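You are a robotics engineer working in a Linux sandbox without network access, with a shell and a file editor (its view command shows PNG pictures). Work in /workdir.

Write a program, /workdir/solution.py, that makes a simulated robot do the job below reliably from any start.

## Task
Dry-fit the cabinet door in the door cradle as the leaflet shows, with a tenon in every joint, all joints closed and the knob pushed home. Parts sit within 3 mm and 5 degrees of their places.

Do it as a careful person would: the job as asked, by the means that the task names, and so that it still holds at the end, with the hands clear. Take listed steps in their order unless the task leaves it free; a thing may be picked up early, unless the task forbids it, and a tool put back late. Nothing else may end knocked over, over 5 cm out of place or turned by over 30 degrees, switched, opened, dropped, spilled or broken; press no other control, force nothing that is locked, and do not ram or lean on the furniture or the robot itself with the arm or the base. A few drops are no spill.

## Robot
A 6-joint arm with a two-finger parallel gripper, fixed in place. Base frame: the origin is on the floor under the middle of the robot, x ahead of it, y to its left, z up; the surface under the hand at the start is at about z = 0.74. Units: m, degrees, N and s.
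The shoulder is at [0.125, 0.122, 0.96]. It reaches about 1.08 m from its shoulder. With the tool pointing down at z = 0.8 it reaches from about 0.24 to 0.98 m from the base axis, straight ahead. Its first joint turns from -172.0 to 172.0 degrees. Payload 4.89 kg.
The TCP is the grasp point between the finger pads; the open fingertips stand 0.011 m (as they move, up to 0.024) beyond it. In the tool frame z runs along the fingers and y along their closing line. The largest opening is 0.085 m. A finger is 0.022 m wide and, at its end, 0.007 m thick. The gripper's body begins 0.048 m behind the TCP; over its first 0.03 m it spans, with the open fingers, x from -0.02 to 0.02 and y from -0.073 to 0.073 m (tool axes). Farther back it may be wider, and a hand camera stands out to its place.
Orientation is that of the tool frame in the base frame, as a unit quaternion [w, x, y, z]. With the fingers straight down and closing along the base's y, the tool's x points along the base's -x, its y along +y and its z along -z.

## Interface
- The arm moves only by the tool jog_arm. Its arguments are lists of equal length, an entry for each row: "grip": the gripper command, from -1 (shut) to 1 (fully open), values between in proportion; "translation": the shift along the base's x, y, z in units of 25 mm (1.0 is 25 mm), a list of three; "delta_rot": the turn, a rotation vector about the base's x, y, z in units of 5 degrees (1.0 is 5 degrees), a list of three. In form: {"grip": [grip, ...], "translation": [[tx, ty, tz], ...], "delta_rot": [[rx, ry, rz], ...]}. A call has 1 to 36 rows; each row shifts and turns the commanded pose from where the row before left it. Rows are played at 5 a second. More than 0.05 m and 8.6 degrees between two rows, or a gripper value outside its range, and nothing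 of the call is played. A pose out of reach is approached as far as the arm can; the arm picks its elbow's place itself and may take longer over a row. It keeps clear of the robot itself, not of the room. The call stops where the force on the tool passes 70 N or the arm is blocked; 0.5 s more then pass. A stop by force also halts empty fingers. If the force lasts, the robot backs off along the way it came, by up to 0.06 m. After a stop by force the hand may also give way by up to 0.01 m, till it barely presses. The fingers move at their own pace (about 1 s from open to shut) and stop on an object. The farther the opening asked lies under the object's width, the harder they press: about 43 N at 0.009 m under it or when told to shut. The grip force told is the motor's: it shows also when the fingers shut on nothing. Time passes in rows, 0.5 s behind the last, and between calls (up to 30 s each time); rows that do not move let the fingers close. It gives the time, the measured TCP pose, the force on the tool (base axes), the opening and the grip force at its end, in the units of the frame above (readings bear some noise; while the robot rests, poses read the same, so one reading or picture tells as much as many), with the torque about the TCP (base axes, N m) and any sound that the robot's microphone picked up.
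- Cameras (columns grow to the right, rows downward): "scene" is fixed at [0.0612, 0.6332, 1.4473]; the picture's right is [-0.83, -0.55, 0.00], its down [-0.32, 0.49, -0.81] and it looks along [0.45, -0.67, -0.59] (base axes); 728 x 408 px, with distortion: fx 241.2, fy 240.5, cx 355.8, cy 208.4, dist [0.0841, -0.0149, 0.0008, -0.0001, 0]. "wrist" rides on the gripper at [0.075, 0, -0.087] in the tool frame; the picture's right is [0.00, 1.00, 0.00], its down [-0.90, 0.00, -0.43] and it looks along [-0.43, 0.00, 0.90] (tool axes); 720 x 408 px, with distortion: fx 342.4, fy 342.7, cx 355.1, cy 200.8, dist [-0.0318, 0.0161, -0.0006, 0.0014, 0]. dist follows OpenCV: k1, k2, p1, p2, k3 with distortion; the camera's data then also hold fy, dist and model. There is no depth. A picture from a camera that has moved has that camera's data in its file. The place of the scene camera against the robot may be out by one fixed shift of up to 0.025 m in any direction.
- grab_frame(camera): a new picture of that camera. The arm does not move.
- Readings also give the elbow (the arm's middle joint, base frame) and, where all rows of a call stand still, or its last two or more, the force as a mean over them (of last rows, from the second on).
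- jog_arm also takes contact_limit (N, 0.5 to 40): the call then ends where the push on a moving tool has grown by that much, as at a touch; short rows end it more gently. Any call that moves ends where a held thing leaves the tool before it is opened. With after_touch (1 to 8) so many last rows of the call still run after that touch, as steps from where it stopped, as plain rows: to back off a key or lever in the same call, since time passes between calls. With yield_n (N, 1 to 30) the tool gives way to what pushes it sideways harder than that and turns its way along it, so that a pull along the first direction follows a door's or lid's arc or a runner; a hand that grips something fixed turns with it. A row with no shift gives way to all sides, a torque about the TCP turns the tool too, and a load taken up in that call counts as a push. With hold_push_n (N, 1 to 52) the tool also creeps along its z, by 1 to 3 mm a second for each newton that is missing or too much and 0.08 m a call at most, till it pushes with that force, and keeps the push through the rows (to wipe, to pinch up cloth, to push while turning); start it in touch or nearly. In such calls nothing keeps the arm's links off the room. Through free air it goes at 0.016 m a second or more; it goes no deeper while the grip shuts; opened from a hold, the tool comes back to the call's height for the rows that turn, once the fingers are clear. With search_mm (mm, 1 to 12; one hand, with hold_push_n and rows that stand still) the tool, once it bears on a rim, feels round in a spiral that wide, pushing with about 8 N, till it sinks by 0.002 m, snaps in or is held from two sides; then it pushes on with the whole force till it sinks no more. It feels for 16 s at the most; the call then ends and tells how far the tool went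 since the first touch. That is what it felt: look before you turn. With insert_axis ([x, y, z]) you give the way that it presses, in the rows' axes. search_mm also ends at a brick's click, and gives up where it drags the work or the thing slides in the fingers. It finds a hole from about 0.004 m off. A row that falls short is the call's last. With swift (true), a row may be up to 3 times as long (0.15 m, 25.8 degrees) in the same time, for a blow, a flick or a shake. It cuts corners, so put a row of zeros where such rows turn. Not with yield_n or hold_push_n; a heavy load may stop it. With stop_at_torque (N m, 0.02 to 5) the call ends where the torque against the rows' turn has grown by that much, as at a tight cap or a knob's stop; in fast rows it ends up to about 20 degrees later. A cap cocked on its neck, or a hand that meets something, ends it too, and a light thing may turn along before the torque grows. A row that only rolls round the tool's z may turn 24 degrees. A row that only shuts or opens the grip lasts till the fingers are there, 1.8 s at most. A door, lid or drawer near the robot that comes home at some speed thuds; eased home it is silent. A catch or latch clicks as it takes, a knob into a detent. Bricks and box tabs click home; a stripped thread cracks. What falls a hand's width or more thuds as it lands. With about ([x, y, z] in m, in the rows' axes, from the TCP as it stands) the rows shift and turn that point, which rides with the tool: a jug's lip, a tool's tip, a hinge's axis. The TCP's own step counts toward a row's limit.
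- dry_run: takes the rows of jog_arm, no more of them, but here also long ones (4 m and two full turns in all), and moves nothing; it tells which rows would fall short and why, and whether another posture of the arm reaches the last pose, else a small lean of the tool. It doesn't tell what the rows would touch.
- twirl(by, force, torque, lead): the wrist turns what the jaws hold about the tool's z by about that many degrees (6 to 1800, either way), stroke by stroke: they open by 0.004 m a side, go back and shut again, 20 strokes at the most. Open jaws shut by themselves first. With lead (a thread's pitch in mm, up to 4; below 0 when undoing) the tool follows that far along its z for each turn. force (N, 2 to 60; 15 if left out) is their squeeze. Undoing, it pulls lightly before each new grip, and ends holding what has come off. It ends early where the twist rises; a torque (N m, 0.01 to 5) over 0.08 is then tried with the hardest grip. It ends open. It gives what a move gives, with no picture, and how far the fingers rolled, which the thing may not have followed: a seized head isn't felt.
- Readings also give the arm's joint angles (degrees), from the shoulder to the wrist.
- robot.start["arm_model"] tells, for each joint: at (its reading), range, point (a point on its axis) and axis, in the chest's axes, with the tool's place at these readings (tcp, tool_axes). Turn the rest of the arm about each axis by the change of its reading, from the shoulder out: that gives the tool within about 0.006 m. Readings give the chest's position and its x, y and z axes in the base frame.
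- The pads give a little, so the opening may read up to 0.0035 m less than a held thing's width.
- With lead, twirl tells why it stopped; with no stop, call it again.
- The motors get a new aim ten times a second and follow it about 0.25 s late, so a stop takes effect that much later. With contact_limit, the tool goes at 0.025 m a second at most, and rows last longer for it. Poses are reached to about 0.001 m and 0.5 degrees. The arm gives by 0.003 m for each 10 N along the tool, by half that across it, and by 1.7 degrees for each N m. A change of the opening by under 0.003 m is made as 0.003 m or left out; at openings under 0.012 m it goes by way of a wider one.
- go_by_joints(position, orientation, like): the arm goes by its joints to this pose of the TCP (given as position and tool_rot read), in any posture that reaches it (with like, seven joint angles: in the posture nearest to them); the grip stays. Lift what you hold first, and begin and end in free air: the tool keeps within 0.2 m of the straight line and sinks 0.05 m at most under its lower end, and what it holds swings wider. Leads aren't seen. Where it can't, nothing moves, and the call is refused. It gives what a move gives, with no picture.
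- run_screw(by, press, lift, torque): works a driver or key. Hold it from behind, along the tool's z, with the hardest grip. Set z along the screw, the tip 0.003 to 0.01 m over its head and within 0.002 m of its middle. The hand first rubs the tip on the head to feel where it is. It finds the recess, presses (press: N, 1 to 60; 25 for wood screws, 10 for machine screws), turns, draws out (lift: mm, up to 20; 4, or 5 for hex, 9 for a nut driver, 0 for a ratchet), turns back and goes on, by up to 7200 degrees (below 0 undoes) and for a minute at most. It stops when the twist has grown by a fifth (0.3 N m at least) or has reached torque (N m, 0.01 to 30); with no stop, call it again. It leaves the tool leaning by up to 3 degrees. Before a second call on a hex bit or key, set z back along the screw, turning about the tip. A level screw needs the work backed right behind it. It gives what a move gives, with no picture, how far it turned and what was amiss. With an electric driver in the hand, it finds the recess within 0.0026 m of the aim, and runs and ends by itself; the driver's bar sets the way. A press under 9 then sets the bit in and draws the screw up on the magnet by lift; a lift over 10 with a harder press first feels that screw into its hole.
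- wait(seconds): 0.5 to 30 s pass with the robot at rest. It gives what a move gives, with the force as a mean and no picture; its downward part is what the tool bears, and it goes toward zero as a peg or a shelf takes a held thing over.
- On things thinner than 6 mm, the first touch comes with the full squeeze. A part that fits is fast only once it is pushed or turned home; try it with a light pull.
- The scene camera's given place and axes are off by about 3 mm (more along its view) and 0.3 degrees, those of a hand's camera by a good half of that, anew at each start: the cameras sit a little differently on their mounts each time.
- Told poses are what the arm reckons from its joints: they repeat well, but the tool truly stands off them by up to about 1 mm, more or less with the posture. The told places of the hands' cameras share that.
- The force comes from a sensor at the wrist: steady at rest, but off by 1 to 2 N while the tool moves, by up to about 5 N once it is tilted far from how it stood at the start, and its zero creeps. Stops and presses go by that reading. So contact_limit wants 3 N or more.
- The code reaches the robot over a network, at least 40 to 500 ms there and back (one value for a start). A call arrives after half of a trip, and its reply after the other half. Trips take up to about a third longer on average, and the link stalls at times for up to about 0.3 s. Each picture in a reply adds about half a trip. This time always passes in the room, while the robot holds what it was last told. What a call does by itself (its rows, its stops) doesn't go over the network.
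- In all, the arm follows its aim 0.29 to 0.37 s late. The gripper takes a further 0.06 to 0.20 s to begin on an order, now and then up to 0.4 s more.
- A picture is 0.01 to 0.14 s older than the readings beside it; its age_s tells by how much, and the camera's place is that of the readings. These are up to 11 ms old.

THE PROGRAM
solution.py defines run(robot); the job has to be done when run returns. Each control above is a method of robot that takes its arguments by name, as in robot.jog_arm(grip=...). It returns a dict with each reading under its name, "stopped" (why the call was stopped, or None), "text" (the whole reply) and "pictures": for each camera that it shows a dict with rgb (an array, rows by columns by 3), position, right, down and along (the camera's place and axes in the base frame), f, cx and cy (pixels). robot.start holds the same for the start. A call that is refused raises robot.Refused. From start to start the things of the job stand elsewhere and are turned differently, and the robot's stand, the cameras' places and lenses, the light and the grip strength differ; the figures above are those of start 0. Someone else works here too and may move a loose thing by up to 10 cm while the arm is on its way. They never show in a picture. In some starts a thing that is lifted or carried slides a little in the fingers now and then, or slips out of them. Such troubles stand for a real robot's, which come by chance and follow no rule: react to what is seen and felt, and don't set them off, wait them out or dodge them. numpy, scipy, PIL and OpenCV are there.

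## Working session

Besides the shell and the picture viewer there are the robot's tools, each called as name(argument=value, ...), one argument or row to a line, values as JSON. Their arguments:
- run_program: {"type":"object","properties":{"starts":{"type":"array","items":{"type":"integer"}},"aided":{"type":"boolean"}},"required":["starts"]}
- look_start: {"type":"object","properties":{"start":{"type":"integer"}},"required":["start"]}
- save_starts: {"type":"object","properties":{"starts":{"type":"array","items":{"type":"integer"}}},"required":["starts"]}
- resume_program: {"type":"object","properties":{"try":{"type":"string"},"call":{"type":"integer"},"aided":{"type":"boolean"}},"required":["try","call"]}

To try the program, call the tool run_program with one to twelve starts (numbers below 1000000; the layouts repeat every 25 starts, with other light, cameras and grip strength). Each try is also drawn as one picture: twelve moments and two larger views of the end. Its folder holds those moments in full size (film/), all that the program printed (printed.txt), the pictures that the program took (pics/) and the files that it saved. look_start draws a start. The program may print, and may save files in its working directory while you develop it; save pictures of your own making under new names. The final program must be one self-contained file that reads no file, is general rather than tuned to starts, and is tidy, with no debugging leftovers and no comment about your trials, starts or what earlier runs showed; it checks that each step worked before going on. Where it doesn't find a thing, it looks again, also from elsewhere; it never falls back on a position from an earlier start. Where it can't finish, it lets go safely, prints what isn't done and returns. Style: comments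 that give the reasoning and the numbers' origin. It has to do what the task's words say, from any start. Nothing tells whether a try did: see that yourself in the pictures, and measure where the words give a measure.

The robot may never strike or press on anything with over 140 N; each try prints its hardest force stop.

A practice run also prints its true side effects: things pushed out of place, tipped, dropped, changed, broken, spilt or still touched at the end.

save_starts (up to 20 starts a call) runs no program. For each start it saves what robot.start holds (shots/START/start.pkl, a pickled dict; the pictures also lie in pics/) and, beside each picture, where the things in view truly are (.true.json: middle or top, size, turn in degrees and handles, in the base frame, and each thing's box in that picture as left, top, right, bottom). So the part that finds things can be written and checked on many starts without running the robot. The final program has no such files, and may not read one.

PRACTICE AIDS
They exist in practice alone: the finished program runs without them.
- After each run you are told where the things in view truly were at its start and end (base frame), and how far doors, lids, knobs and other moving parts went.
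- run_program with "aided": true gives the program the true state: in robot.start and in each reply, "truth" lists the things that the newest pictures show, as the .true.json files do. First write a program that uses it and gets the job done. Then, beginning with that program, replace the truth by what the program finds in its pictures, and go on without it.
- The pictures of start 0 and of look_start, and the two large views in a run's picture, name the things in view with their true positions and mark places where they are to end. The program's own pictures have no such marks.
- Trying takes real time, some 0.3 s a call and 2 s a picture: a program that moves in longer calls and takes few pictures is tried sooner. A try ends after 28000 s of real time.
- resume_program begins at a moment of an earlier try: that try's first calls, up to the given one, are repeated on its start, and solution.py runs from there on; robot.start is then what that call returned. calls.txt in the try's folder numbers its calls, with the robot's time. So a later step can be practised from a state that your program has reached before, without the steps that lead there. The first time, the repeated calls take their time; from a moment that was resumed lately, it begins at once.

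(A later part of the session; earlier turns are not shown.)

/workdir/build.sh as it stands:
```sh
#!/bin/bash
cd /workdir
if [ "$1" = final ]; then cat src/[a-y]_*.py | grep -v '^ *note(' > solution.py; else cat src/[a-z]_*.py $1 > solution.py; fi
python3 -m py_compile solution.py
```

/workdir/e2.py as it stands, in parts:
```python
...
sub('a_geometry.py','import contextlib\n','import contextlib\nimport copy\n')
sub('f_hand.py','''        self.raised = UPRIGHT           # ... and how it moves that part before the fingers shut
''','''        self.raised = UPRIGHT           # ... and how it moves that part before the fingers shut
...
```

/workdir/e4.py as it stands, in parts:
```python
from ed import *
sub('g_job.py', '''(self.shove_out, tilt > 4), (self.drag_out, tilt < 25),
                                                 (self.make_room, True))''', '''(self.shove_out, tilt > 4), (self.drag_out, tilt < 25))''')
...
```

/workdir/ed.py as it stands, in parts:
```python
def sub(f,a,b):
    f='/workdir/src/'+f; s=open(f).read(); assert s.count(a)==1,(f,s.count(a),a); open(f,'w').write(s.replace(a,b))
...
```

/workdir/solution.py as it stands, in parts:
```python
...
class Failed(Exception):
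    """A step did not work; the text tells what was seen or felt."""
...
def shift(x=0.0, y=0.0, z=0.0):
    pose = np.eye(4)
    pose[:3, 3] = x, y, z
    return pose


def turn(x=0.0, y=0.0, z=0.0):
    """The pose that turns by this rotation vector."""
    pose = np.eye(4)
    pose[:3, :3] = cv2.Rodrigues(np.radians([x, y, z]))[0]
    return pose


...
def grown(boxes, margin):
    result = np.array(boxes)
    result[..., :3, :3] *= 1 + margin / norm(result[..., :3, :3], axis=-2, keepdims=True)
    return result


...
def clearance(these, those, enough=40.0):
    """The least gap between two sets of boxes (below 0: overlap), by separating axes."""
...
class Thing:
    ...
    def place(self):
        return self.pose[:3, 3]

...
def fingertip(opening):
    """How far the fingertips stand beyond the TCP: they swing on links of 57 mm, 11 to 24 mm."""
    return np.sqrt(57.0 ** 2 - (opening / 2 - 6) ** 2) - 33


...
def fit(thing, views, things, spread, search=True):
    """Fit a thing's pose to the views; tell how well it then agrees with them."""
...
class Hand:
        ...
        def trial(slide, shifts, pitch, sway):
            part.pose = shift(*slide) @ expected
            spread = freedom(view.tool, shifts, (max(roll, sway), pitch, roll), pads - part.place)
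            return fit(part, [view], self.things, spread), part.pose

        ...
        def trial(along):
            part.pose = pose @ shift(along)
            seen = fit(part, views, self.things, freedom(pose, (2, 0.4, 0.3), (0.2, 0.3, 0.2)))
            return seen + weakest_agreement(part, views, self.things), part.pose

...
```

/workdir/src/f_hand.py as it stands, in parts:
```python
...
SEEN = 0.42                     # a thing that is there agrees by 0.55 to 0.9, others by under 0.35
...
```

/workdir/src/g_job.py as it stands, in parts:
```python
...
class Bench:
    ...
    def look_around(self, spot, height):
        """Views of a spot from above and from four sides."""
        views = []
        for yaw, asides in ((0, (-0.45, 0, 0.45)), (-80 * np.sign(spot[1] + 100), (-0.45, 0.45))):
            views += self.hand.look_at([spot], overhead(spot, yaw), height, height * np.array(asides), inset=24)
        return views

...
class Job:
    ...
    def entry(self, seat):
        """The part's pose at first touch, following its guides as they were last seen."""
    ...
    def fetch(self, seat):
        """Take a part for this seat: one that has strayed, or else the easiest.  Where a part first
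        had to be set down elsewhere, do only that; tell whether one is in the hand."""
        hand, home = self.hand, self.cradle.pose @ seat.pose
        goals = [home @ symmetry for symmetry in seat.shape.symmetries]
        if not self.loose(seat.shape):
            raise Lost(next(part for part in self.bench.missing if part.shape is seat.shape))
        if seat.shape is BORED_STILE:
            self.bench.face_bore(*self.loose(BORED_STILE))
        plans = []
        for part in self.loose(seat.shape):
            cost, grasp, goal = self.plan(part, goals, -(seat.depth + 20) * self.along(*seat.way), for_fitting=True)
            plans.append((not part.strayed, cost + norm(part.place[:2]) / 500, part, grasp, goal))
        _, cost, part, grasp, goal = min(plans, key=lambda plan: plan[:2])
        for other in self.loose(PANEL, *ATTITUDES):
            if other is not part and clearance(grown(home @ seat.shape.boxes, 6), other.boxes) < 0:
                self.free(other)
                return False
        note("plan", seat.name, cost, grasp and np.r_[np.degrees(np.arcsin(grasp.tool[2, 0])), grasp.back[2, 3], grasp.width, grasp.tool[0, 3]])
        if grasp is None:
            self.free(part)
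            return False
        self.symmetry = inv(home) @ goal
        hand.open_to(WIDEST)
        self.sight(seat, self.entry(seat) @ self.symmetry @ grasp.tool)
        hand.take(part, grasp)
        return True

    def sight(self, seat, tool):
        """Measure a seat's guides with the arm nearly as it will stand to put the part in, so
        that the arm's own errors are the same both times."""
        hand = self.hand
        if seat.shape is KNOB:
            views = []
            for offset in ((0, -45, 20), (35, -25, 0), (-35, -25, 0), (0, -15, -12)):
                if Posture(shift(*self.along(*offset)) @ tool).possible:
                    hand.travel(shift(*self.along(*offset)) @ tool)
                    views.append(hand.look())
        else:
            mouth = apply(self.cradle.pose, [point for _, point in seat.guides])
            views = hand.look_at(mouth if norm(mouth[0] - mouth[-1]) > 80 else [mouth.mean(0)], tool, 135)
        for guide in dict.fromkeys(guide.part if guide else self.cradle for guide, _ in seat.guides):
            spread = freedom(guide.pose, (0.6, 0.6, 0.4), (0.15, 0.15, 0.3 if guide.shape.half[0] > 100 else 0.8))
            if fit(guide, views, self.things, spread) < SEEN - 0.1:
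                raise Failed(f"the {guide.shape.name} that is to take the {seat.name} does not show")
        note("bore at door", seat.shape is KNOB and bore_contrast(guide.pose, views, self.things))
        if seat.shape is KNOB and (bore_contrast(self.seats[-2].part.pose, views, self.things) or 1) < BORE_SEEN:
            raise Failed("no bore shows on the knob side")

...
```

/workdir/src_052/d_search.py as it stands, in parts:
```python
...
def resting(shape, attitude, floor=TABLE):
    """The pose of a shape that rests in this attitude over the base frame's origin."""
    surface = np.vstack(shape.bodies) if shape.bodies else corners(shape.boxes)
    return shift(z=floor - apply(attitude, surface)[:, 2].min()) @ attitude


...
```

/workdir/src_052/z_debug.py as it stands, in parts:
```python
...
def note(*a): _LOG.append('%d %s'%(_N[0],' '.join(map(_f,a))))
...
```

```bash
cd /workdir; cat src/d_search.py; ./build.sh final; python3 -m pyflakes solution.py 2>&1 | head; awk 'length>120' solution.py | wc -l; awk 'length>120 {print FILENAME": "FNR": "length}' solution.py; wc solution.py
```

```text
# ---------------------------------------------------------------------------------------------
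# Finding: where on the bench a shape's top outline shows in several pictures at once
# ---------------------------------------------------------------------------------------------

CELL = 2.0
BENCH_X = np.arange(340.0, 1140.0, CELL)
BENCH_Y = np.arange(-740.0, 540.0, CELL)


# The attitudes in which a part can rest on a level top, in groups: upright first, and each group
# at most a quarter turn of the hand from an earlier one.  The knob lies on its head's rim and peg,
# tilted by 72 degrees; let go at 100 degrees, it sinks into that attitude.
ON_END, ON_FACE, UPSIDE_DOWN = [turn(y=90), turn(y=-90)], [turn(x=90), turn(x=-90)], [turn(x=180)]
ATTITUDES = {PLAIN_STILE: [[UPRIGHT], ON_END, ON_FACE + UPSIDE_DOWN],
             BORED_STILE: [[UPRIGHT], ON_END, ON_FACE + UPSIDE_DOWN],
             END_RAIL: [[UPRIGHT] + UPSIDE_DOWN, ON_END + ON_FACE],
             TWIN_RAIL: [[UPRIGHT] + UPSIDE_DOWN, ON_END + ON_FACE],
             TENON: [[UPRIGHT] + UPSIDE_DOWN, ON_FACE],
             KNOB: [[turn(y=tilt) @ way for tilt in tilts for way in KNOB.symmetries]
                    for tilts in ((72, 0), (100,), (180,))]}


def resting(shape, attitude, floor=TABLE):
    """The pose of a shape that rests in this attitude over the base frame's origin."""
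    surface = np.vstack(shape.bodies) if shape.bodies else corners(shape.boxes)
    return shift(z=floor - apply(attitude, surface)[:, 2].min()) @ attitude


class Survey:
    """A set of views in which things are searched for."""

    def __init__(self, views):
        self.views = views
        self.spectra = {}

    def spectrum(self, height):
        """The views' edges laid onto the level plane at this height, as a Fourier transform.

        An edge is a complex number of twice its angle.  Edges that truly lie at this height fall
        on the same cell from every view and add up; all others smear out.
        """
        if height not in self.spectra:
            grid = np.stack(np.meshgrid(BENCH_X, BENCH_Y, [height], indexing="ij"), -1)[:, :, 0]
            total, count = np.zeros(grid.shape[:2], np.complex64), np.zeros(grid.shape[:2])
            for view in self.views:
                pixels = view.project(grid.reshape(-1, 3)).reshape(*grid.shape[:2], 2)
                plan = cv2.GaussianBlur(view.sample(pixels), (0, 0), 0.7)
                slope = np.gradient(plan, axis=0) + 1j * np.gradient(plan, axis=1)
                field = (slope ** 2).sum(2) / view.grain ** 2
                shown = cv2.remap(view.unmasked(), pixels.astype(np.float32), None, cv2.INTER_NEAREST)
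                total += shown * field / (abs(field) + 16)
                count += shown
            self.spectra[height] = fft.fft2((total / np.maximum(count, 1.5)).astype(np.complex64))
        return self.spectra[height]

    def candidates(self, shape, rest, number):
        """The poses, best first, at which the shape's level outline matches the laid-out edges."""
        edges = moved_edges(rest, shape.edges)[:, :6]
        if shape.bodies:
            edges = np.vstack(outline(Thing(shape, rest), lambda points: points[:, :2]))
        else:
            edges = edges[edges[:, 2] > edges[:, 2].max() - 0.1]
        spectrum = self.spectrum(round(edges[:, 2].mean()))
        points, normals = edges[:, :2] @ (1, 1j), edges[:, 3:5] @ (1j, -1)
        best = np.full(spectrum.shape, -1.0)
        headings = np.zeros(spectrum.shape)
        # From one heading to the next the outline's far end moves by two cells.  Only the stand
        # looks much different after half a turn.
        for angle in np.arange(0, np.pi * (1 + (shape is STAND)), 2 * CELL / abs(points).max()):
            cells = points * np.exp(1j * angle) / CELL
            pattern = np.zeros(spectrum.shape, np.complex64)
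            np.add.at(pattern, (np.rint(cells.real).astype(int), np.rint(cells.imag).astype(int)),
                      (normals * np.exp(1j * angle)) ** 2)
            match = fft.ifft2(spectrum * fft.fft2(pattern).conj()).real / len(points)
            headings[match > best] = np.degrees(angle)
            best = np.maximum(best, match)
        i, j = np.nonzero(best == cv2.dilate(best, np.ones((9, 9))))
        order = np.argsort(-best[i, j])[:number]
        return [(best[i, j], shift(BENCH_X[i], BENCH_Y[j]) @ turn(z=headings[i, j]) @ rest)
                for i, j in zip(i[order], j[order])]

    def leaflet(self):
        """The leaflet is found as the sheet that is white inside its edges and not outside."""
        u, v = np.meshgrid(np.linspace(-225, 225, 16), np.linspace(-163.5, 163.5, 12))
        inside = ((abs(u) < 210) & (abs(v) < 148.5)).ravel()
        marks = apply(SHEET, np.c_[u.ravel(), v.ravel(), 0 * u.ravel()])
        # In its least channel paper is the brightest thing in view; table and oak stay under 80 %.
        least = [view.image.min(2) * view.unmasked() for view in self.views]
        paper = np.percentile(least, 99.7)
        whites = [np.clip((image / paper - 0.74) / 0.12, 0, 1).astype(np.float32) for image in least]

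        def match(trials):
            flat = (marks[:, :2] @ (1, 1j)) * np.exp(1j * np.radians(trials[:, 2:]))
            points = np.stack([flat.real + trials[:, :1], flat.imag + trials[:, 1:2],
                               0 * flat.real + marks[:, 2] + TABLE], -1).reshape(-1, 3)
            white = 0
            for view, mask in zip(self.views, whites):
                pixels = view.project(points).astype(np.float32).reshape(len(trials), -1, 2)
                white = white + cv2.remap(mask, pixels, None, cv2.INTER_LINEAR)
            return white[:, inside].sum(1) - 3 * white[:, ~inside].sum(1)

        random = np.random.default_rng(0)
        trials = random.uniform((750, -450, -115), (1150, 300, -65), (1500, 3))
        for scatter in (25, 12, 6, 3):
            best = trials[np.argsort(-match(trials))[:10]]
            steps = random.normal(size=(400, 3)) * (scatter, scatter, scatter / 5)
            trials = np.vstack([best, np.repeat(best, 40, axis=0) + steps])
        x, y, angle = trials[match(trials).argmax()]
        return Thing(LEAFLET, shift(x, y, TABLE) @ turn(z=angle))


# ---------------------------------------------------------------------------------------------
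# Finding a stray part, which may lie or lean any way: by the edges that no known thing explains
# ---------------------------------------------------------------------------------------------

class Traces:
    """For each pixel of a view: how far the nearest unexplained edge is, by its direction, and
    how deep the known room lies behind it (0 where the picture can tell nothing new)."""

    DIRECTIONS = 8

    def __init__(self, view, things, cradle):
        self.view = view
        size = view.lens.size
        pixels = np.mgrid[1.5:size[1]:4, 1.5:size[0]:4][::-1].reshape(2, -1).T
        eye, rays = view.camera[:3, 3], view.lens.rays(pixels) @ view.camera[:3, :3].T
        depth = first_hit(eye, rays, np.concatenate([[bench_frame(cradle) @ BENCH], boxes_of(things)]))
        # Print is full of edges, and so is the room beyond the bench.
        printed = [*grown(boxes_of(t for t in things if t.shape is LEAFLET), 8), cradle.pose @ LETTERING]
        depth[first_hit(eye, rays, np.array(printed)) <= depth] = 0
        depth = cv2.erode(np.float32(depth.reshape(size[::-1] // 4)), np.ones((2, 2)))
        self.depth = cv2.resize(depth, tuple(size), interpolation=cv2.INTER_NEAREST)
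        telling = view.unmasked()
        for thing in things:
            edges = view.edges(thing, things)
            ends = np.stack([view.project(edges[:, :3] + d * edges[:, 3:]) for d in (-3, 3)], 1)
            cv2.polylines(telling, np.rint(ends).astype(np.int32), False, 0, 3)
        self.depth *= telling

        # Slopes in grains per pixel.  A true edge loses half of its slope in a wide blur, a shadow none.
        slope, soft = ((cv2.Sobel(image, -1, 1, 0) + 1j * cv2.Sobel(image, -1, 0, 1)) / (8 * view.grain)
                       for image in (view.image, cv2.GaussianBlur(view.image, (0, 0), 3)))
        ridges = cv2.Canny(np.int16(100 * slope.real), np.int16(100 * slope.imag), 170, 330, L2gradient=True)
        edges = (ridges > 0) & (self.depth > 0) & (norm(slope, axis=2) - norm(soft, axis=2) > 1.3)
        doubled = np.angle((slope ** 2).sum(2))
        self.distance = np.uint8([  # in quarter pixels
            4 * cv2.distanceTransform(np.uint8(~edges | (np.cos(doubled - angle) < 0.75)), cv2.DIST_L2, 3).clip(0, 63)
            for angle in np.arange(self.DIRECTIONS) * 2 * np.pi / self.DIRECTIONS])

    def evidence(self, sketch, poses, blur):
        """For each pose: edges that show add to it, missing ones take away; `blur` is in mm."""
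        lens, poses = self.view.lens, inv(self.view.camera) @ poses
        turns, places = poses[:, :3, :3].swapaxes(1, 2), poses[:, None, :3, 3]
        points = sketch[:, :3] @ turns + places
        if sketch.shape[1] == 6:  # a rounded shape shows a point where its surface is seen edgewise
            across = sketch[:, 3:] @ turns
            shown = 3 * (abs((across * unit(points)).sum(2)) < 0.2)
        else:
            across = np.cross(points, sketch[:, 3:6] @ turns)
            shown = np.minimum(*((faces @ turns * points).sum(2) for faces in (sketch[:, 6:9], sketch[:, 9:]))) < 0
        pixels = np.rint(lens.project(points.reshape(-1, 3))).astype(int)
        u, v = np.clip(pixels, 0, lens.size - 1).T.reshape(2, len(poses), -1)
        direction = np.rint(np.arctan2(across[..., 1], across[..., 0]) / np.pi * self.DIRECTIONS).astype(int)
        miss = self.distance[direction % self.DIRECTIONS, v, u] / 4 * points[..., 2] / lens.focal[0]
        shown = shown * (points[..., 2] < self.depth[v, u] + 3)
        return (shown * (np.exp(-0.5 * (miss / blur) ** 2) - 0.3)).mean(1)


class Relief:
    """The heights of what is known to stand on the table, in cells of 3 mm."""

    def __init__(self, things):
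        self.corner = np.array([BENCH_X[0], BENCH_Y[0]])
        cells = np.mgrid[BENCH_X[0]:BENCH_X[-1]:3, BENCH_Y[0]:BENCH_Y[-1]:3, 0:1][..., 0].transpose(1, 2, 0)
        sky, ground = 1e7 * Z, np.concatenate([[TABLE_TOP], boxes_of(things)])
        self.heights = np.array([sky[2] * (1 - first_hit(sky, row - sky, ground)) for row in cells])

    def drop(self, poses, points):
        """The poses, moved up or down till the first of these points of the part bears."""
        points = points @ poses[:, :3, :3].swapaxes(1, 2) + poses[:, None, :3, 3]
        cells = (points[..., :2] - self.corner) / 3 + 0.5
        i, j = np.clip(cells, 0, np.subtract(self.heights.shape, 1)).astype(int).T
        poses = poses.copy()
        poses[:, 2, 3] += (self.heights[i, j].T - points[..., 2]).max(1)
        return poses


def sketch_of(shape):
    """A few samples that stand for a shape: of its box's edges, or, for the knob, (point, normal)
    where it reaches farthest in each of many directions."""
    if shape is not KNOB:
        return box_edges(shape.boxes[0], shape.half.max() / 4)
    heights, angles = np.linspace(-0.99, 0.99, 120), 2.4 * np.arange(120)  # the golden angle spreads them evenly
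    normals = np.c_[np.sqrt(1 - heights ** 2)[:, None] * np.c_[np.cos(angles), np.sin(angles)], heights]
    surface = np.vstack(shape.bodies)
    return np.c_[surface[(surface @ normals.T).argmax(0)], normals]


def hunt(shape, traces, relief, spot, scatter):
    """The pose near `spot` in which a shape's sketch best explains the traces, or None if nothing
    shows.  Many random poses are dropped onto the relief; the best breed, with ever less change."""
    random, sketch = np.random.default_rng(0), sketch_of(shape)
    levers = np.maximum(np.roll(shape.half, 1), np.roll(shape.half, 2))
    quarter_turns = Rotation.create_group("O")

    def dropped(places, scatter):
        """Half of them rest on a face, the others on an edge."""
        count = len(places)
        angles = random.uniform(0, (45, 360), (count, 2)) * random.integers((0, 1), 2, (count, 2))
        poses = np.tile(UPRIGHT, (count, 1, 1))
        poses[:, :3, :3] = (Rotation.from_euler("xz", angles, degrees=True)
                            * quarter_turns[random.integers(24, size=count)]).as_matrix()
        poses[:, :3, 3] = random.normal(places, scatter)
        return relief.drop(poses, sketch[:, :3])

    def changed(poses, size):
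        sizes = size * random.uniform(0.2, 1.5, (len(poses), 1)) * random.normal(size=(2, len(poses), 3))
        steps = np.tile(UPRIGHT, (len(poses), 1, 1))
        steps[:, :3, :3] = Rotation.from_rotvec(sizes[0] / levers).as_matrix()
        steps[:, :3, 3] = sizes[1] * (1 + shape.half / 60)  # long edges say little about lengthwise shifts
        return poses @ steps

    poses = dropped(np.tile(spot, (30000, 1)), scatter)
    for blur in np.geomspace(6, 1, 16):
        scores = np.concatenate([sum(trace.evidence(sketch, batch, blur) for trace in traces)
                                 for batch in np.array_split(poses, len(poses) // 1000)])
        best = poses[np.argsort(-scores)[:int(12 * blur ** 2)]]
        parents = best[random.integers(len(best), size=4000)]
        poses = np.concatenate([best, changed(parents[:3000], blur / 2),
                                dropped(parents[3000:, :3, 3], shape.half.mean() / 3)])
    note("hunt", scores.max())
    return best[0] if scores.max() > 0.05 else None


def make_out(shape, pose, views, things, relief):
    """The pose that explains the views best, given that of a shape's sketch: any way round, and
    at rest on a level top unless leaning fits clearly better."""
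    angle = np.degrees(1.5 / shape.half.max())
    ways = [UPRIGHT] if shape in (TENON, PANEL, KNOB) else [UPRIGHT, *HALF_TURNS]
    if shape is KNOB:  # the sketch tells mainly where its head is
        levels = [shift(*apply(pose, KNOB_HEAD)) @ turn(z=yaw) @ turn(y=tilt) @ shift(*-KNOB_HEAD)
                  for tilt in (0, 72, 180) for yaw in range(0, 360, 30 if tilt % 180 else 360)]
    else:
        up = pose[:3, abs(pose[2, :3]).argmax()]
        levels = [nudged(pose, np.r_[0, 0, 0, righting(up * np.sign(up[2]))]) @ way for way in ways]
    hull = sketch_of(shape) if shape is KNOB else box_edges(shape.boxes[0], 5)
    starts = [(pose @ way, [1.5] * 3, [angle] * 3, 1) for way in ways]
    starts += [(level, (1.5, 1.5, 0.3), (0, 0, angle), 1.2) for level in relief.drop(np.array(levels), hull[:, :3])]
    ranked = []
    for start, shifts, turns, weight in starts:
        part = Thing(shape, start)
        fit(part, views, things, freedom(UPRIGHT, shifts, turns))
        ranked.append((weight * evidence(part, views, things), part.pose))
    note("make_out", np.array([score for score, _ in ranked]))
    pose = max(ranked, key=lambda entry: entry[0])[1]
    if shape is KNOB:  # turned about its axis so that one of the holds on it is level
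        x, y, z = pose[:3, 2]
        return shift(*pose[:3, 3]) @ turn(z=np.degrees(np.arctan2(y, x))) @ turn(y=np.degrees(np.arctan2(np.hypot(x, y), z)))
    return pose


python3.13: No module named pyflakes
6
solution.py: 938: 125
solution.py: 1151: 124
solution.py: 1915: 121
solution.py: 1956: 122
solution.py: 2018: 122
solution.py: 2092: 127
  2419  15776 124312 solution.py
```

```bash
cd /workdir; cat > lint.py <<'E'
import ast,sys,re,collections
src=open('solution.py').read(); t=ast.parse(src)
loads=collections.Counter(n.id for n in ast.walk(t) if isinstance(n,ast.Name) and isinstance(n.ctx,ast.Load))
attrs=collections.Counter(n.attr for n in ast.walk(t) if isinstance(n,ast.Attribute) and isinstance(n.ctx,ast.Load))
for n in t.body:
    if isinstance(n,(ast.FunctionDef,ast.ClassDef)) and not loads[n.name]: print('unused',n.name)
    if isinstance(n,ast.Assign):
        for m in ast.walk(n):
            if isinstance(m,ast.Name) and isinstance(m.ctx,ast.Store) and not loads[m.id]: print('unused',m.id)
    if isinstance(n,(ast.Import,ast.ImportFrom)):
        for a in n.names:
            if not loads[a.asname or a.name]: print('unused import',a.name)
    if isinstance(n,ast.ClassDef):
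        for f in n.body:
            if isinstance(f,ast.FunctionDef) and not f.name.startswith('__') and not attrs[f.name]: print('unused method',n.name,f.name)
for n in ast.walk(t):
    if isinstance(n,ast.Attribute) and isinstance(n.ctx,ast.Store) and not attrs[n.attr]: print('unused attr',n.attr)
    if isinstance(n,ast.FunctionDef):
        l={m.id for m in ast.walk(n) if isinstance(m,ast.Name) and isinstance(m.ctx,ast.Load)}
        s={m.id for m in ast.walk(n) if isinstance(m,ast.Name) and isinstance(m.ctx,ast.Store)}|{a.arg for a in n.args.args}
        if s-l-{'_','self'}: print(n.name,s-l-{'_','self'})
import builtins
defined={m.id for m in ast.walk(t) if isinstance(m,ast.Name) and isinstance(m.ctx,ast.Store)}|{m.name for m in ast.walk(t) if isinstance(m,(ast.FunctionDef,ast.ClassDef))}|{m.arg for m in ast.walk(t) if isinstance(m,ast.arg)}|{a.asname or a.name for m in ast.walk(t) if isinstance(m,(ast.Import,ast.ImportFrom)) for a in m.names}|{m.name for m in ast.walk(t) if isinstance(m,ast.ExceptHandler)}
print('undefined',set(loads)-defined-set(dir(builtins)))
for i,l in enumerate(src.split('\n')):
    if len(l)>120 or re.search(r'truth|open\(|pickle|note|trial[s ].*start|\btry \d',l): print(i+1,l)
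E
python3 lint.py
```

```text
undefined set()
938         return shift(*pose[:3, 3]) @ turn(z=np.degrees(np.arctan2(y, x))) @ turn(y=np.degrees(np.arctan2(np.hypot(x, y), z)))
1151                   np.array([-aside, 0, fingertip(width) - past]), past + 18, (8 - past) / 3 + (pitch == 20), 0 < pitch < 75)
1915             ranked.append((norm(part.place[:2] - (x, y)) / 8 + max(0, abs(np.hypot(x, y) - 630) - 120) / 2 - room, x, y))
1956             poses = (shift(*spot) @ turn(z=yaw) @ resting(part.shape, attitude) for yaw in yaws for attitude in attitudes)
2018             if (inside < 5 if to_edge else inside > 40) and 450 < out < 880 and clearance(move @ column, others, 60) > 45:
2092             return min(clearance(shift(*along * way) @ grown(part.boxes, -2.5), boxes) for along in np.linspace(20, length, 6))
```

```bash
cd /workdir; cat > e5.py <<'E'
from ed import *
sub('d_search.py','''        return shift(*pose[:3, 3]) @ turn(z=np.degrees(np.arctan2(y, x))) @ turn(y=np.degrees(np.arctan2(np.hypot(x, y), z)))
''','''        yaw, tilt = np.degrees(np.arctan2((y, np.hypot(x, y)), (x, z)))
        return shift(*pose[:3, 3]) @ turn(z=yaw) @ turn(y=tilt)
''')
sub('f_hand.py','''                  np.array([-aside, 0, fingertip(width) - past]), past + 18, (8 - past) / 3 + (pitch == 20), 0 < pitch < 75)
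''','''                  pads=np.array([-aside, 0, fingertip(width) - past]), back=past + 18,
                  cost=(8 - past) / 3 + (pitch == 20), for_fitting=0 < pitch < 75)
''')
sub('g_job.py','''            ranked.append((norm(part.place[:2] - (x, y)) / 8 + max(0, abs(np.hypot(x, y) - 630) - 120) / 2 - room, x, y))
''','''            awkward = max(0, abs(np.hypot(x, y) - 630) - 120)
            ranked.append((norm(part.place[:2] - (x, y)) / 8 + awkward / 2 - room, x, y))
''')
sub('g_job.py','''            poses = (shift(*spot) @ turn(z=yaw) @ resting(part.shape, attitude) for yaw in yaws for attitude in attitudes)
''','''            poses = (shift(*spot) @ turn(z=yaw) @ resting(part.shape, way) for yaw in yaws for way in attitudes)
''')
sub('g_job.py','''            if (inside < 5 if to_edge else inside > 40) and 450 < out < 880 and clearance(move @ column, others, 60) > 45:
''','''            arrived = (inside < 5 if to_edge else inside > 40) and 450 < out < 880
            if arrived and clearance(move @ column, others, 60) > 45:
''')
sub('g_job.py','''            return min(clearance(shift(*along * way) @ grown(part.boxes, -2.5), boxes) for along in np.linspace(20, length, 6))
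''','''            core = grown(part.boxes, -2.5)
            return min(clearance(shift(*along * way) @ core, boxes) for along in np.linspace(20, length, 6))
''')
sub('g_job.py','''        _, cost, part, grasp, goal = min(plans''','''        *_, part, grasp, goal = min(plans''')
sub('g_job.py','''note("plan", seat.name, cost, ''','''note("plan", seat.name, _[1], ''')
sub('g_job.py','''            if fit(guide, views, self.things, spread) < SEEN - 0.1:
                raise Failed(f"the {guide.shape.name} that is to take the {seat.name} does not show")
''','''            expected = guide.pose
            if fit(guide, views, self.things, spread) < SEEN - 0.1:
                guide.pose = expected
                more = self.bench.look_around(self.entry(seat)[:3, 3], 200)
                note("lost", "guide", seat.name)
                if fit(guide, views + more, self.things, spread) < SEEN - 0.1:
                    raise Failed(f"the {guide.shape.name} that is to take the {seat.name} does not show")
''')
E
python3 e5.py; ./build.sh final; python3 lint.py; grep -h "bore at door [0-9N]" runs/05*/log.txt | awk '{print $5}' | sort -n | tr '\n' ' '; cp solution.py final_a.py
```

```text
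undefined set()
0.14 0.18 0.19 0.20 0.34 0.45 0.49 0.50 0.63 0.64 0.64 0.64 0.65 0.66 0.66 0.67 
```

run_program(
  starts=[12,13,14,15,16],
  aided=false,
)

```text
start 12: the program ran to its end; ended at 1329 s after 972 calls; force stops 0; side effects: none; picture: runs/058_start12/film.png
truly, at the start (base frame, m): plain door stile middle [0.668, -0.198, 0.762], turned -92.0 degrees; bored door stile middle [0.557, -0.247, 0.762], turned -92.0 degrees; door end rail middle [0.578, 0.127, 0.795], turned -98.0 degrees; beech tenon middle [0.691, -0.448, 0.772], turned -84.0 degrees; beech tenon middle [0.753, -0.505, 0.772], turned -84.0 degrees; twin-grooved rail middle [0.837, -0.043, 0.795], turned -110.0 degrees; beech tenon middle [0.698, -0.511, 0.772], turned -84.0 degrees; beech tenon middle [0.8, -0.436, 0.772], turned -84.0 degrees; door end rail middle [0.557, 0.017, 0.795], turned -148.0 degrees; beech tenon middle [0.746, -0.442, 0.772], turned -84.0 degrees; beech tenon middle [0.807, -0.499, 0.772], turned -84.0 degrees; walnut door panel middle [0.81, 0.085, 0.81], turned -94.0 degrees; walnut door panel middle [0.869, 0.081, 0.81], turned -94.0 degrees; walnut door knob middle [0.662, -0.581, 0.76], turned 87.0 degrees; tenon block middle [0.719, -0.477, 0.752], turned -84.0 degrees
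truly, at the end (base frame, m): plain door stile middle [0.759, -0.2, 0.774], turned -90.0 degrees; bored door stile middle [0.76, -0.2, 0.929], turned -90.0 degrees; door end rail middle [0.759, -0.073, 0.852], turned -90.0 degrees; twin-grooved rail middle [0.76, -0.2, 0.852], turned -90.0 degrees; door end rail middle [0.76, -0.326, 0.852], turned 90.0 degrees; walnut door panel middle [0.759, -0.137, 0.851], turned -90.0 degrees; walnut door panel middle [0.76, -0.263, 0.851], turned -90.0 degrees; walnut door knob middle [0.743, -0.2, 0.937], turned 105.0 degrees
The door is fitted together and the knob is home.

start 13: the program ran to its end; ended at 1414 s after 992 calls; force stops 0; side effects: none; picture: runs/058_start13/film.png
truly, at the start (base frame, m): plain door stile middle [0.682, -0.178, 0.762], turned 92.0 degrees; bored door stile middle [0.611, -0.138, 0.762], turned -98.0 degrees; door end rail middle [0.83, 0.109, 0.795], turned -113.0 degrees; beech tenon middle [0.703, -0.41, 0.772], turned -79.0 degrees; beech tenon middle [0.77, -0.462, 0.772], turned -79.0 degrees; twin-grooved rail middle [0.618, 0.089, 0.795], turned 134.0 degrees; beech tenon middle [0.716, -0.473, 0.772], turned -79.0 degrees; beech tenon middle [0.811, -0.389, 0.772], turned -79.0 degrees; door end rail middle [0.946, 0.111, 0.795], turned -143.0 degrees; beech tenon middle [0.757, -0.399, 0.772], turned -79.0 degrees; beech tenon middle [0.824, -0.452, 0.772], turned -79.0 degrees; walnut door panel middle [0.766, 0.224, 0.81], turned -95.0 degrees; walnut door panel middle [0.826, 0.218, 0.81], turned -95.0 degrees; walnut door knob middle [0.867, -0.324, 0.76], turned 87.0 degrees; rail stand middle [0.707, 0.229, 0.752], turned -95.0 degrees
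truly, at the end (base frame, m): plain door stile middle [0.81, -0.101, 0.774], turned 90.0 degrees; bored door stile middle [0.81, -0.1, 0.929], turned -90.0 degrees; door end rail middle [0.81, 0.026, 0.852], turned -90.0 degrees; twin-grooved rail middle [0.81, -0.1, 0.852], turned 91.0 degrees; door end rail middle [0.81, -0.227, 0.852], turned 90.0 degrees; walnut door panel middle [0.81, -0.038, 0.851], turned -90.0 degrees; walnut door panel middle [0.81, -0.163, 0.851], turned -90.0 degrees; walnut door knob middle [0.794, -0.1, 0.937], turned -90.0 degrees
The door is fitted together and the knob is home.

start 14: the program ran to its end; ended at 1517 s after 986 calls; force stops 0; side effects: none; picture: runs/058_start14/film.png
truly, at the start (base frame, m): plain door stile middle [0.69, 0.035, 0.762], turned -97.0 degrees; bored door stile middle [0.586, 0.004, 0.762], turned 83.0 degrees; door end rail middle [0.652, 0.232, 0.795], turned -69.0 degrees; beech tenon middle [0.691, -0.217, 0.772], turned -107.0 degrees; beech tenon middle [0.725, -0.295, 0.772], turned -107.0 degrees; twin-grooved rail middle [0.596, 0.329, 0.795], turned -131.0 degrees; beech tenon middle [0.673, -0.279, 0.772], turned -107.0 degrees; beech tenon middle [0.797, -0.25, 0.772], turned -107.0 degrees; door end rail middle [0.818, 0.428, 0.795], turned 102.0 degrees; beech tenon middle [0.744, -0.233, 0.772], turned -107.0 degrees; beech tenon middle [0.778, -0.311, 0.772], turned -107.0 degrees; walnut door panel middle [0.909, 0.3, 0.81], turned -90.0 degrees; walnut door panel middle [0.969, 0.3, 0.81], turned -90.0 degrees
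truly, at the end (base frame, m): plain door stile middle [0.81, 0.0, 0.774], turned -90.0 degrees; bored door stile middle [0.81, 0.0, 0.93], turned -90.0 degrees; door end rail middle [0.81, 0.127, 0.852], turned -91.0 degrees; twin-grooved rail middle [0.809, 0.0, 0.852], turned -90.0 degrees; door end rail middle [0.809, -0.127, 0.852], turned 90.0 degrees; walnut door panel middle [0.81, 0.063, 0.851], turned -90.0 degrees; walnut door panel middle [0.809, -0.063, 0.851], turned -90.0 degrees; walnut door knob middle [0.793, 0.0, 0.937], turned -91.0 degrees; tenon block middle [0.706, -0.255, 0.752], turned -107.0 degrees
The door is fitted together and the knob is home.

start 15: the program ran to its end; ended at 1253 s after 967 calls; force stops 0; side effects: none; picture: runs/058_start15/film.png
truly, at the start (base frame, m): plain door stile middle [0.556, -0.042, 0.762], turned -89.0 degrees; bored door stile middle [0.487, -0.057, 0.762], turned -94.0 degrees; door end rail middle [0.509, 0.149, 0.795], turned -157.0 degrees; beech tenon middle [0.569, -0.376, 0.772], turned -85.0 degrees; beech tenon middle [0.629, -0.435, 0.772], turned -85.0 degrees; twin-grooved rail middle [0.572, 0.345, 0.795], turned 85.0 degrees; beech tenon middle [0.574, -0.439, 0.772], turned -85.0 degrees; beech tenon middle [0.678, -0.366, 0.772], turned -85.0 degrees; door end rail middle [0.869, -0.051, 0.795], turned 17.0 degrees; beech tenon middle [0.624, -0.371, 0.772], turned -85.0 degrees; beech tenon middle [0.684, -0.43, 0.772], turned -85.0 degrees; walnut door panel middle [0.776, 0.188, 0.81], turned -89.0 degrees; walnut door panel middle [0.836, 0.189, 0.81], turned -89.0 degrees; walnut door knob middle [0.617, -0.257, 0.76], turned 20.0 degrees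; tenon block middle [0.596, -0.405, 0.752], turned -85.0 degrees
truly, at the end (base frame, m): plain door stile middle [0.71, -0.1, 0.774], turned -90.0 degrees; bored door stile middle [0.711, -0.101, 0.93], turned -90.0 degrees; door end rail middle [0.711, 0.026, 0.852], turned -90.0 degrees; twin-grooved rail middle [0.711, -0.1, 0.852], turned 90.0 degrees; door end rail middle [0.71, -0.228, 0.852], turned 90.0 degrees; walnut door panel middle [0.711, -0.037, 0.851], turned -90.0 degrees; walnut door panel middle [0.71, -0.165, 0.851], turned -91.0 degrees; walnut door knob middle [0.694, -0.101, 0.937], turned -90.0 degrees
The door is fitted together and the knob is home.

start 16: the program ran to its end; ended at 1630 s after 1037 calls; force stops 0; side effects: none; picture: runs/058_start16/film.png
truly, at the start (base frame, m): plain door stile middle [0.683, -0.165, 0.762], turned -88.0 degrees; bored door stile middle [0.573, -0.223, 0.762], turned -90.0 degrees; door end rail middle [0.649, 0.019, 0.795], turned 20.0 degrees; beech tenon middle [0.79, -0.465, 0.772], turned -108.0 degrees; beech tenon middle [0.823, -0.543, 0.772], turned -108.0 degrees; twin-grooved rail middle [0.612, 0.235, 0.795], turned -98.0 degrees; beech tenon middle [0.77, -0.526, 0.772], turned -108.0 degrees; beech tenon middle [0.895, -0.5, 0.772], turned -108.0 degrees; door end rail middle [0.853, 0.285, 0.795], turned 33.0 degrees; beech tenon middle [0.843, -0.483, 0.772], turned -108.0 degrees; beech tenon middle [0.875, -0.561, 0.772], turned -108.0 degrees; walnut door panel middle [0.81, 0.15, 0.81], turned -90.0 degrees; walnut door panel middle [0.87, 0.15, 0.81], turned -90.0 degrees; walnut door knob middle [0.631, -0.343, 0.76], turned -8.0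 degrees
truly, at the end (base frame, m): plain door stile middle [0.809, -0.151, 0.774], turned -90.0 degrees; bored door stile middle [0.809, -0.15, 0.93], turned -90.0 degrees; door end rail middle [0.809, -0.023, 0.852], turned -90.0 degrees; twin-grooved rail middle [0.809, -0.15, 0.852], turned -91.0 degrees; door end rail middle [0.809, -0.278, 0.852], turned 90.0 degrees; walnut door panel middle [0.809, -0.086, 0.851], turned -90.0 degrees; walnut door panel middle [0.809, -0.214, 0.851], turned -90.0 degrees; walnut door knob middle [0.792, -0.15, 0.937], turned -88.0 degrees
The door is fitted together and the knob is home.
```

View /workdir/runs/058_start16/film.png

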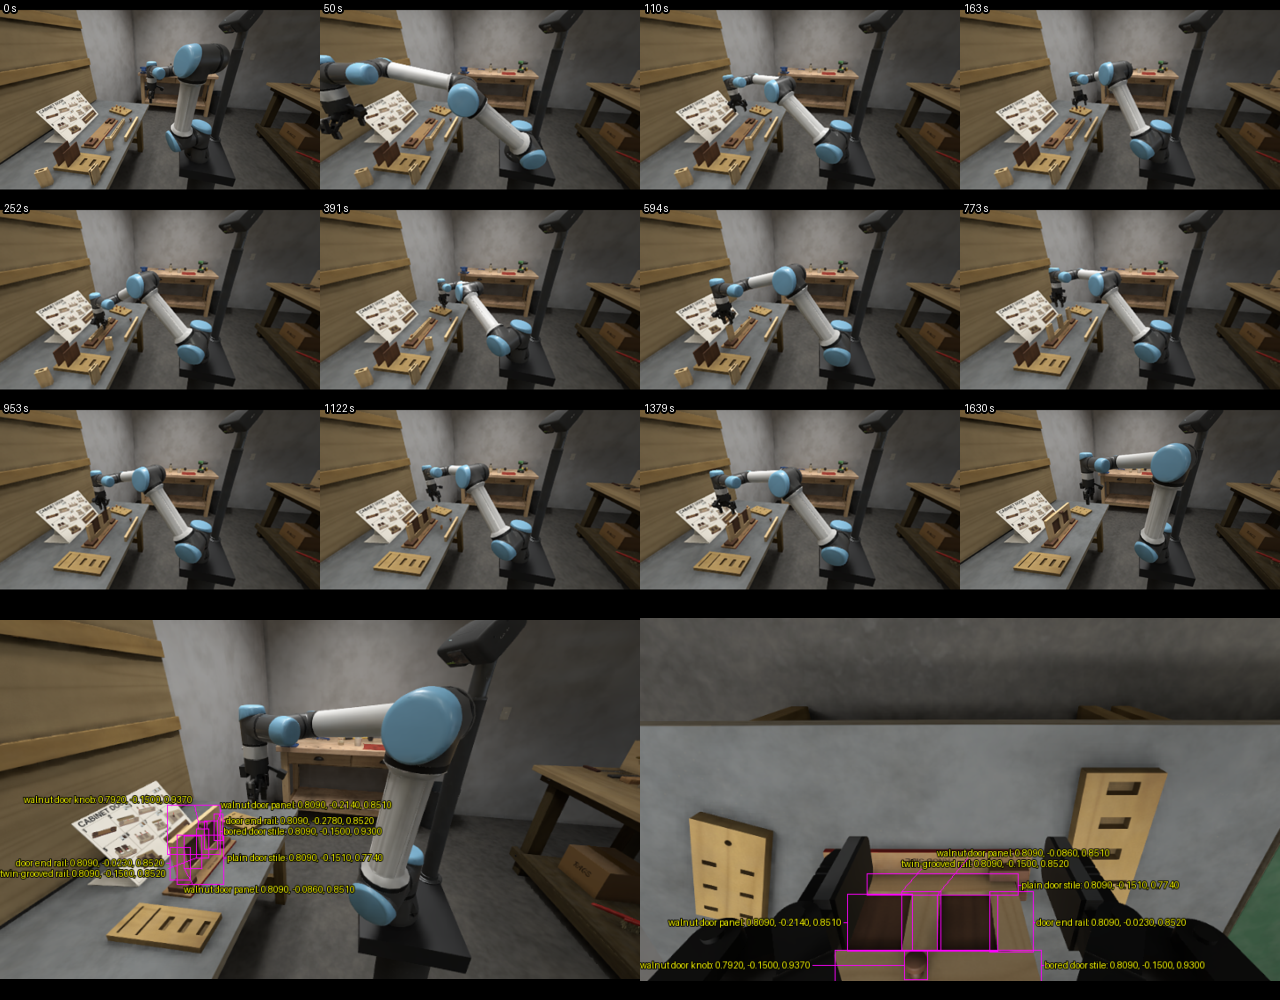

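run_program(
  starts=[17,18,19,20,21],
  aided=false,
)

```text
start 17: the program ran to its end; ended at 2085 s after 1504 calls; force stops 0; side effects: none; picture: runs/059_start17/film.png
truly, at the start (base frame, m): plain door stile middle [0.675, -0.069, 0.762], turned -85.0 degrees; bored door stile middle [0.591, -0.219, 0.762], turned -87.0 degrees; door end rail middle [0.606, -0.012, 0.795], turned 178.0 degrees; beech tenon middle [0.668, -0.455, 0.772], turned -79.0 degrees; beech tenon middle [0.734, -0.508, 0.772], turned -79.0 degrees; twin-grooved rail middle [0.59, 0.136, 0.795], turned -117.0 degrees; beech tenon middle [0.68, -0.518, 0.772], turned -79.0 degrees; beech tenon middle [0.776, -0.435, 0.772], turned -79.0 degrees; door end rail middle [0.819, 0.068, 0.795], turned -18.0 degrees; beech tenon middle [0.722, -0.445, 0.772], turned -79.0 degrees; beech tenon middle [0.788, -0.498, 0.772], turned -79.0 degrees; walnut door panel middle [0.846, 0.172, 0.81], turned -93.0 degrees; walnut door panel middle [0.906, 0.168, 0.81], turned -93.0 degrees; walnut door knob middle [0.892, -0.2, 0.76], turned -75.0 degrees; rail stand middle [0.786, 0.175, 0.752], turned -93.0 degrees
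truly, at the end (base frame, m): plain door stile middle [0.81, -0.15, 0.774], turned -90.0 degrees; bored door stile middle [0.81, -0.15, 0.93], turned -90.0 degrees; door end rail middle [0.81, -0.023, 0.852], turned -90.0 degrees; twin-grooved rail middle [0.81, -0.15, 0.852], turned -90.0 degrees; door end rail middle [0.809, -0.277, 0.852], turned 91.0 degrees; walnut door panel middle [0.81, -0.086, 0.851], turned -90.0 degrees; walnut door panel middle [0.81, -0.213, 0.851], turned -90.0 degrees; walnut door knob middle [0.793, -0.15, 0.937], turned 85.0 degrees
The door is fitted together and the knob is home.

start 18: the program ran to its end; ended at 1690 s after 1263 calls; force stops 0; side effects: none; picture: runs/059_start18/film.png
truly, at the start (base frame, m): plain door stile middle [0.537, -0.047, 0.762], turned -94.0 degrees; bored door stile middle [0.451, -0.003, 0.762], turned -100.0 degrees; door end rail middle [0.864, 0.247, 0.795], turned -19.0 degrees; beech tenon middle [0.512, -0.343, 0.772], turned -64.0 degrees; beech tenon middle [0.59, -0.376, 0.772], turned -64.0 degrees; twin-grooved rail middle [0.535, 0.165, 0.795], turned -116.0 degrees; beech tenon middle [0.541, -0.4, 0.772], turned -64.0 degrees; beech tenon middle [0.611, -0.294, 0.772], turned -64.0 degrees; door end rail middle [0.754, 0.154, 0.795], turned 75.0 degrees; beech tenon middle [0.562, -0.319, 0.772], turned -64.0 degrees; beech tenon middle [0.639, -0.351, 0.772], turned -64.0 degrees; walnut door panel middle [0.636, 0.277, 0.81], turned -93.0 degrees; walnut door panel middle [0.696, 0.274, 0.81], turned -93.0 degrees; walnut door knob middle [0.591, -0.108, 0.76], turned 29.0 degrees; tenon block middle [0.549, -0.361, 0.752], turned -64.0 degrees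; cabinet door leaflet middle [0.918, -0.009, 0.873], turned -89.0 degrees
truly, at the end (base frame, m): plain door stile middle [0.66, -0.049, 0.774], turned -90.0 degrees; bored door stile middle [0.66, -0.049, 0.93], turned -90.0 degrees; door end rail middle [0.661, -0.176, 0.852], turned 90.0 degrees; twin-grooved rail middle [0.66, -0.05, 0.852], turned -90.0 degrees; door end rail middle [0.66, 0.078, 0.852], turned -90.0 degrees; walnut door panel middle [0.66, 0.014, 0.851], turned -90.0 degrees; walnut door panel middle [0.66, -0.112, 0.851], turned -90.0 degrees; walnut door knob middle [0.644, -0.049, 0.937], turned -90.0 degrees; tenon block middle [0.549, -0.361, 0.752], turned -64.0 degrees
The door is fitted together and the knob is home.

start 19: the program ran to its end; ended at 1814 s after 1310 calls; force stops 0; side effects: pd knob stile on the floor; picture: runs/059_start19/film.png
truly, at the start (base frame, m): plain door stile middle [0.753, -0.055, 0.762], turned -91.0 degrees; bored door stile middle [0.678, -0.115, 0.762], turned -101.0 degrees; door end rail middle [0.925, 0.322, 0.795], turned 66.0 degrees; beech tenon middle [0.75, -0.337, 0.772], turned -104.0 degrees; beech tenon middle [0.788, -0.412, 0.772], turned -104.0 degrees; twin-grooved rail middle [0.63, 0.22, 0.795], turned -84.0 degrees; beech tenon middle [0.735, -0.399, 0.772], turned -104.0 degrees; beech tenon middle [0.857, -0.364, 0.772], turned -104.0 degrees; door end rail middle [0.678, 0.064, 0.795], turned -180.0 degrees; beech tenon middle [0.804, -0.35, 0.772], turned -104.0 degrees; beech tenon middle [0.841, -0.426, 0.772], turned -104.0 degrees; walnut door panel middle [0.866, 0.188, 0.81], turned -91.0 degrees; walnut door panel middle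 [0.926, 0.187, 0.81], turned -91.0 degrees; walnut door knob middle [0.994, -0.411, 0.76], turned -1.0 degrees; rail stand middle [0.806, 0.189, 0.752], turned -91.0 degrees
truly, at the end (base frame, m): plain door stile middle [0.86, -0.101, 0.774], turned -90.0 degrees; bored door stile middle [0.37, -0.307, 0.01], turned 70.0 degrees; door end rail middle [0.86, -0.227, 0.852], turned 89.0 degrees; beech tenon middle [0.86, 0.026, 0.906], turned -90.0 degrees; twin-grooved rail middle [0.861, -0.101, 0.852], turned -90.0 degrees; beech tenon middle [0.861, -0.1, 0.906], turned -90.0 degrees; door end rail middle [0.86, 0.026, 0.852], turned -90.0 degrees; beech tenon middle [0.861, -0.227, 0.906], turned -91.0 degrees; walnut door panel middle [0.86, -0.038, 0.851], turned -90.0 degrees; walnut door panel middle [0.86, -0.163, 0.851], turned -90.0 degrees; walnut door knob middle [0.994, -0.411, 0.76], turned -1.0 degrees
Stopped: the bored stile is lost.  Not in place: bored stile, knob

start 20: the program ran to its end; ended at 1418 s after 974 calls; force stops 0; side effects: none; picture: runs/059_start20/film.png
truly, at the start (base frame, m): plain door stile middle [0.547, -0.23, 0.762], turned -98.0 degrees; bored door stile middle [0.441, -0.179, 0.762], turned 94.0 degrees; door end rail middle [0.548, -0.038, 0.795], turned 117.0 degrees; beech tenon middle [0.609, -0.517, 0.772], turned -90.0 degrees; beech tenon middle [0.664, -0.581, 0.772], turned -90.0 degrees; twin-grooved rail middle [0.811, 0.216, 0.795], turned -114.0 degrees; beech tenon middle [0.609, -0.581, 0.772], turned -90.0 degrees; beech tenon middle [0.719, -0.517, 0.772], turned -90.0 degrees; door end rail middle [0.65, 0.213, 0.795], turned 159.0 degrees; beech tenon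 middle [0.664, -0.517, 0.772], turned -90.0 degrees; beech tenon middle [0.719, -0.581, 0.772], turned -90.0 degrees; walnut door panel middle [0.669, 0.083, 0.81], turned -93.0 degrees; walnut door panel middle [0.728, 0.08, 0.81], turned -93.0 degrees; walnut door knob middle [0.568, -0.418, 0.76], turned -175.0 degrees; rail stand middle [0.609, 0.087, 0.752], turned -93.0 degrees; cabinet door leaflet middle [0.942, -0.194, 0.873], turned -93.0 degrees
truly, at the end (base frame, m): plain door stile middle [0.66, -0.2, 0.774], turned -90.0 degrees; bored door stile middle [0.66, -0.2, 0.93], turned -90.0 degrees; door end rail middle [0.659, -0.073, 0.852], turned -90.0 degrees; twin-grooved rail middle [0.66, -0.201, 0.852], turned -90.0 degrees; door end rail middle [0.66, -0.328, 0.852], turned 90.0 degrees; walnut door panel middle [0.659, -0.138, 0.851], turned -90.0 degrees; walnut door panel middle [0.66, -0.264, 0.851], turned -90.0 degrees; walnut door knob middle [0.644, -0.2, 0.938], turned 90.0 degrees; rail stand middle [0.609, 0.087, 0.752], turned -93.0 degrees
The door is fitted together and the knob is home.

start 21: the program ran to its end; ended at 1352 s after 970 calls; force stops 0; side effects: none; picture: runs/059_start21/film.png
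truly, at the start (base frame, m): plain door stile middle [0.584, -0.092, 0.762], turned 89.0 degrees; bored door stile middle [0.524, -0.152, 0.762], turned -84.0 degrees; door end rail middle [0.552, 0.124, 0.795], turned -24.0 degrees; beech tenon middle [0.709, -0.364, 0.772], turned -106.0 degrees; beech tenon middle [0.745, -0.44, 0.772], turned -106.0 degrees; twin-grooved rail middle [0.829, 0.163, 0.795], turned 11.0 degrees; beech tenon middle [0.692, -0.426, 0.772], turned -106.0 degrees; beech tenon middle [0.815, -0.394, 0.772], turned -106.0 degrees; door end rail middle [0.535, 0.038, 0.795], turned 107.0 degrees; beech tenon middle [0.762, -0.379, 0.772], turned -106.0 degrees; beech tenon middle [0.798, -0.455, 0.772], turned -106.0 degrees; walnut door panel middle [0.772, 0.272, 0.81], turned -94.0 degrees; walnut door panel middle [0.832, 0.268, 0.81], turned -94.0 degrees; walnut door knob middle [0.836, -0.278, 0.76], turned -159.0 degrees; rail stand middle [0.712, 0.277, 0.752], turned -94.0 degrees
truly, at the end (base frame, m): plain door stile middle [0.71, -0.049, 0.774], turned 90.0 degrees; bored door stile middle [0.71, -0.05, 0.93], turned -90.0 degrees; door end rail middle [0.709, -0.177, 0.852], turned 91.0 degrees; twin-grooved rail middle [0.71, -0.049, 0.852], turned -90.0 degrees; door end rail middle [0.71, 0.077, 0.852], turned -89.0 degrees; walnut door panel middle [0.71, 0.014, 0.851], turned -90.0 degrees; walnut door panel middle [0.709, -0.112, 0.851], turned -90.0 degrees; walnut door knob middle [0.694, -0.05, 0.938], turned 92.0 degrees
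The door is fitted together and the knob is home.
```

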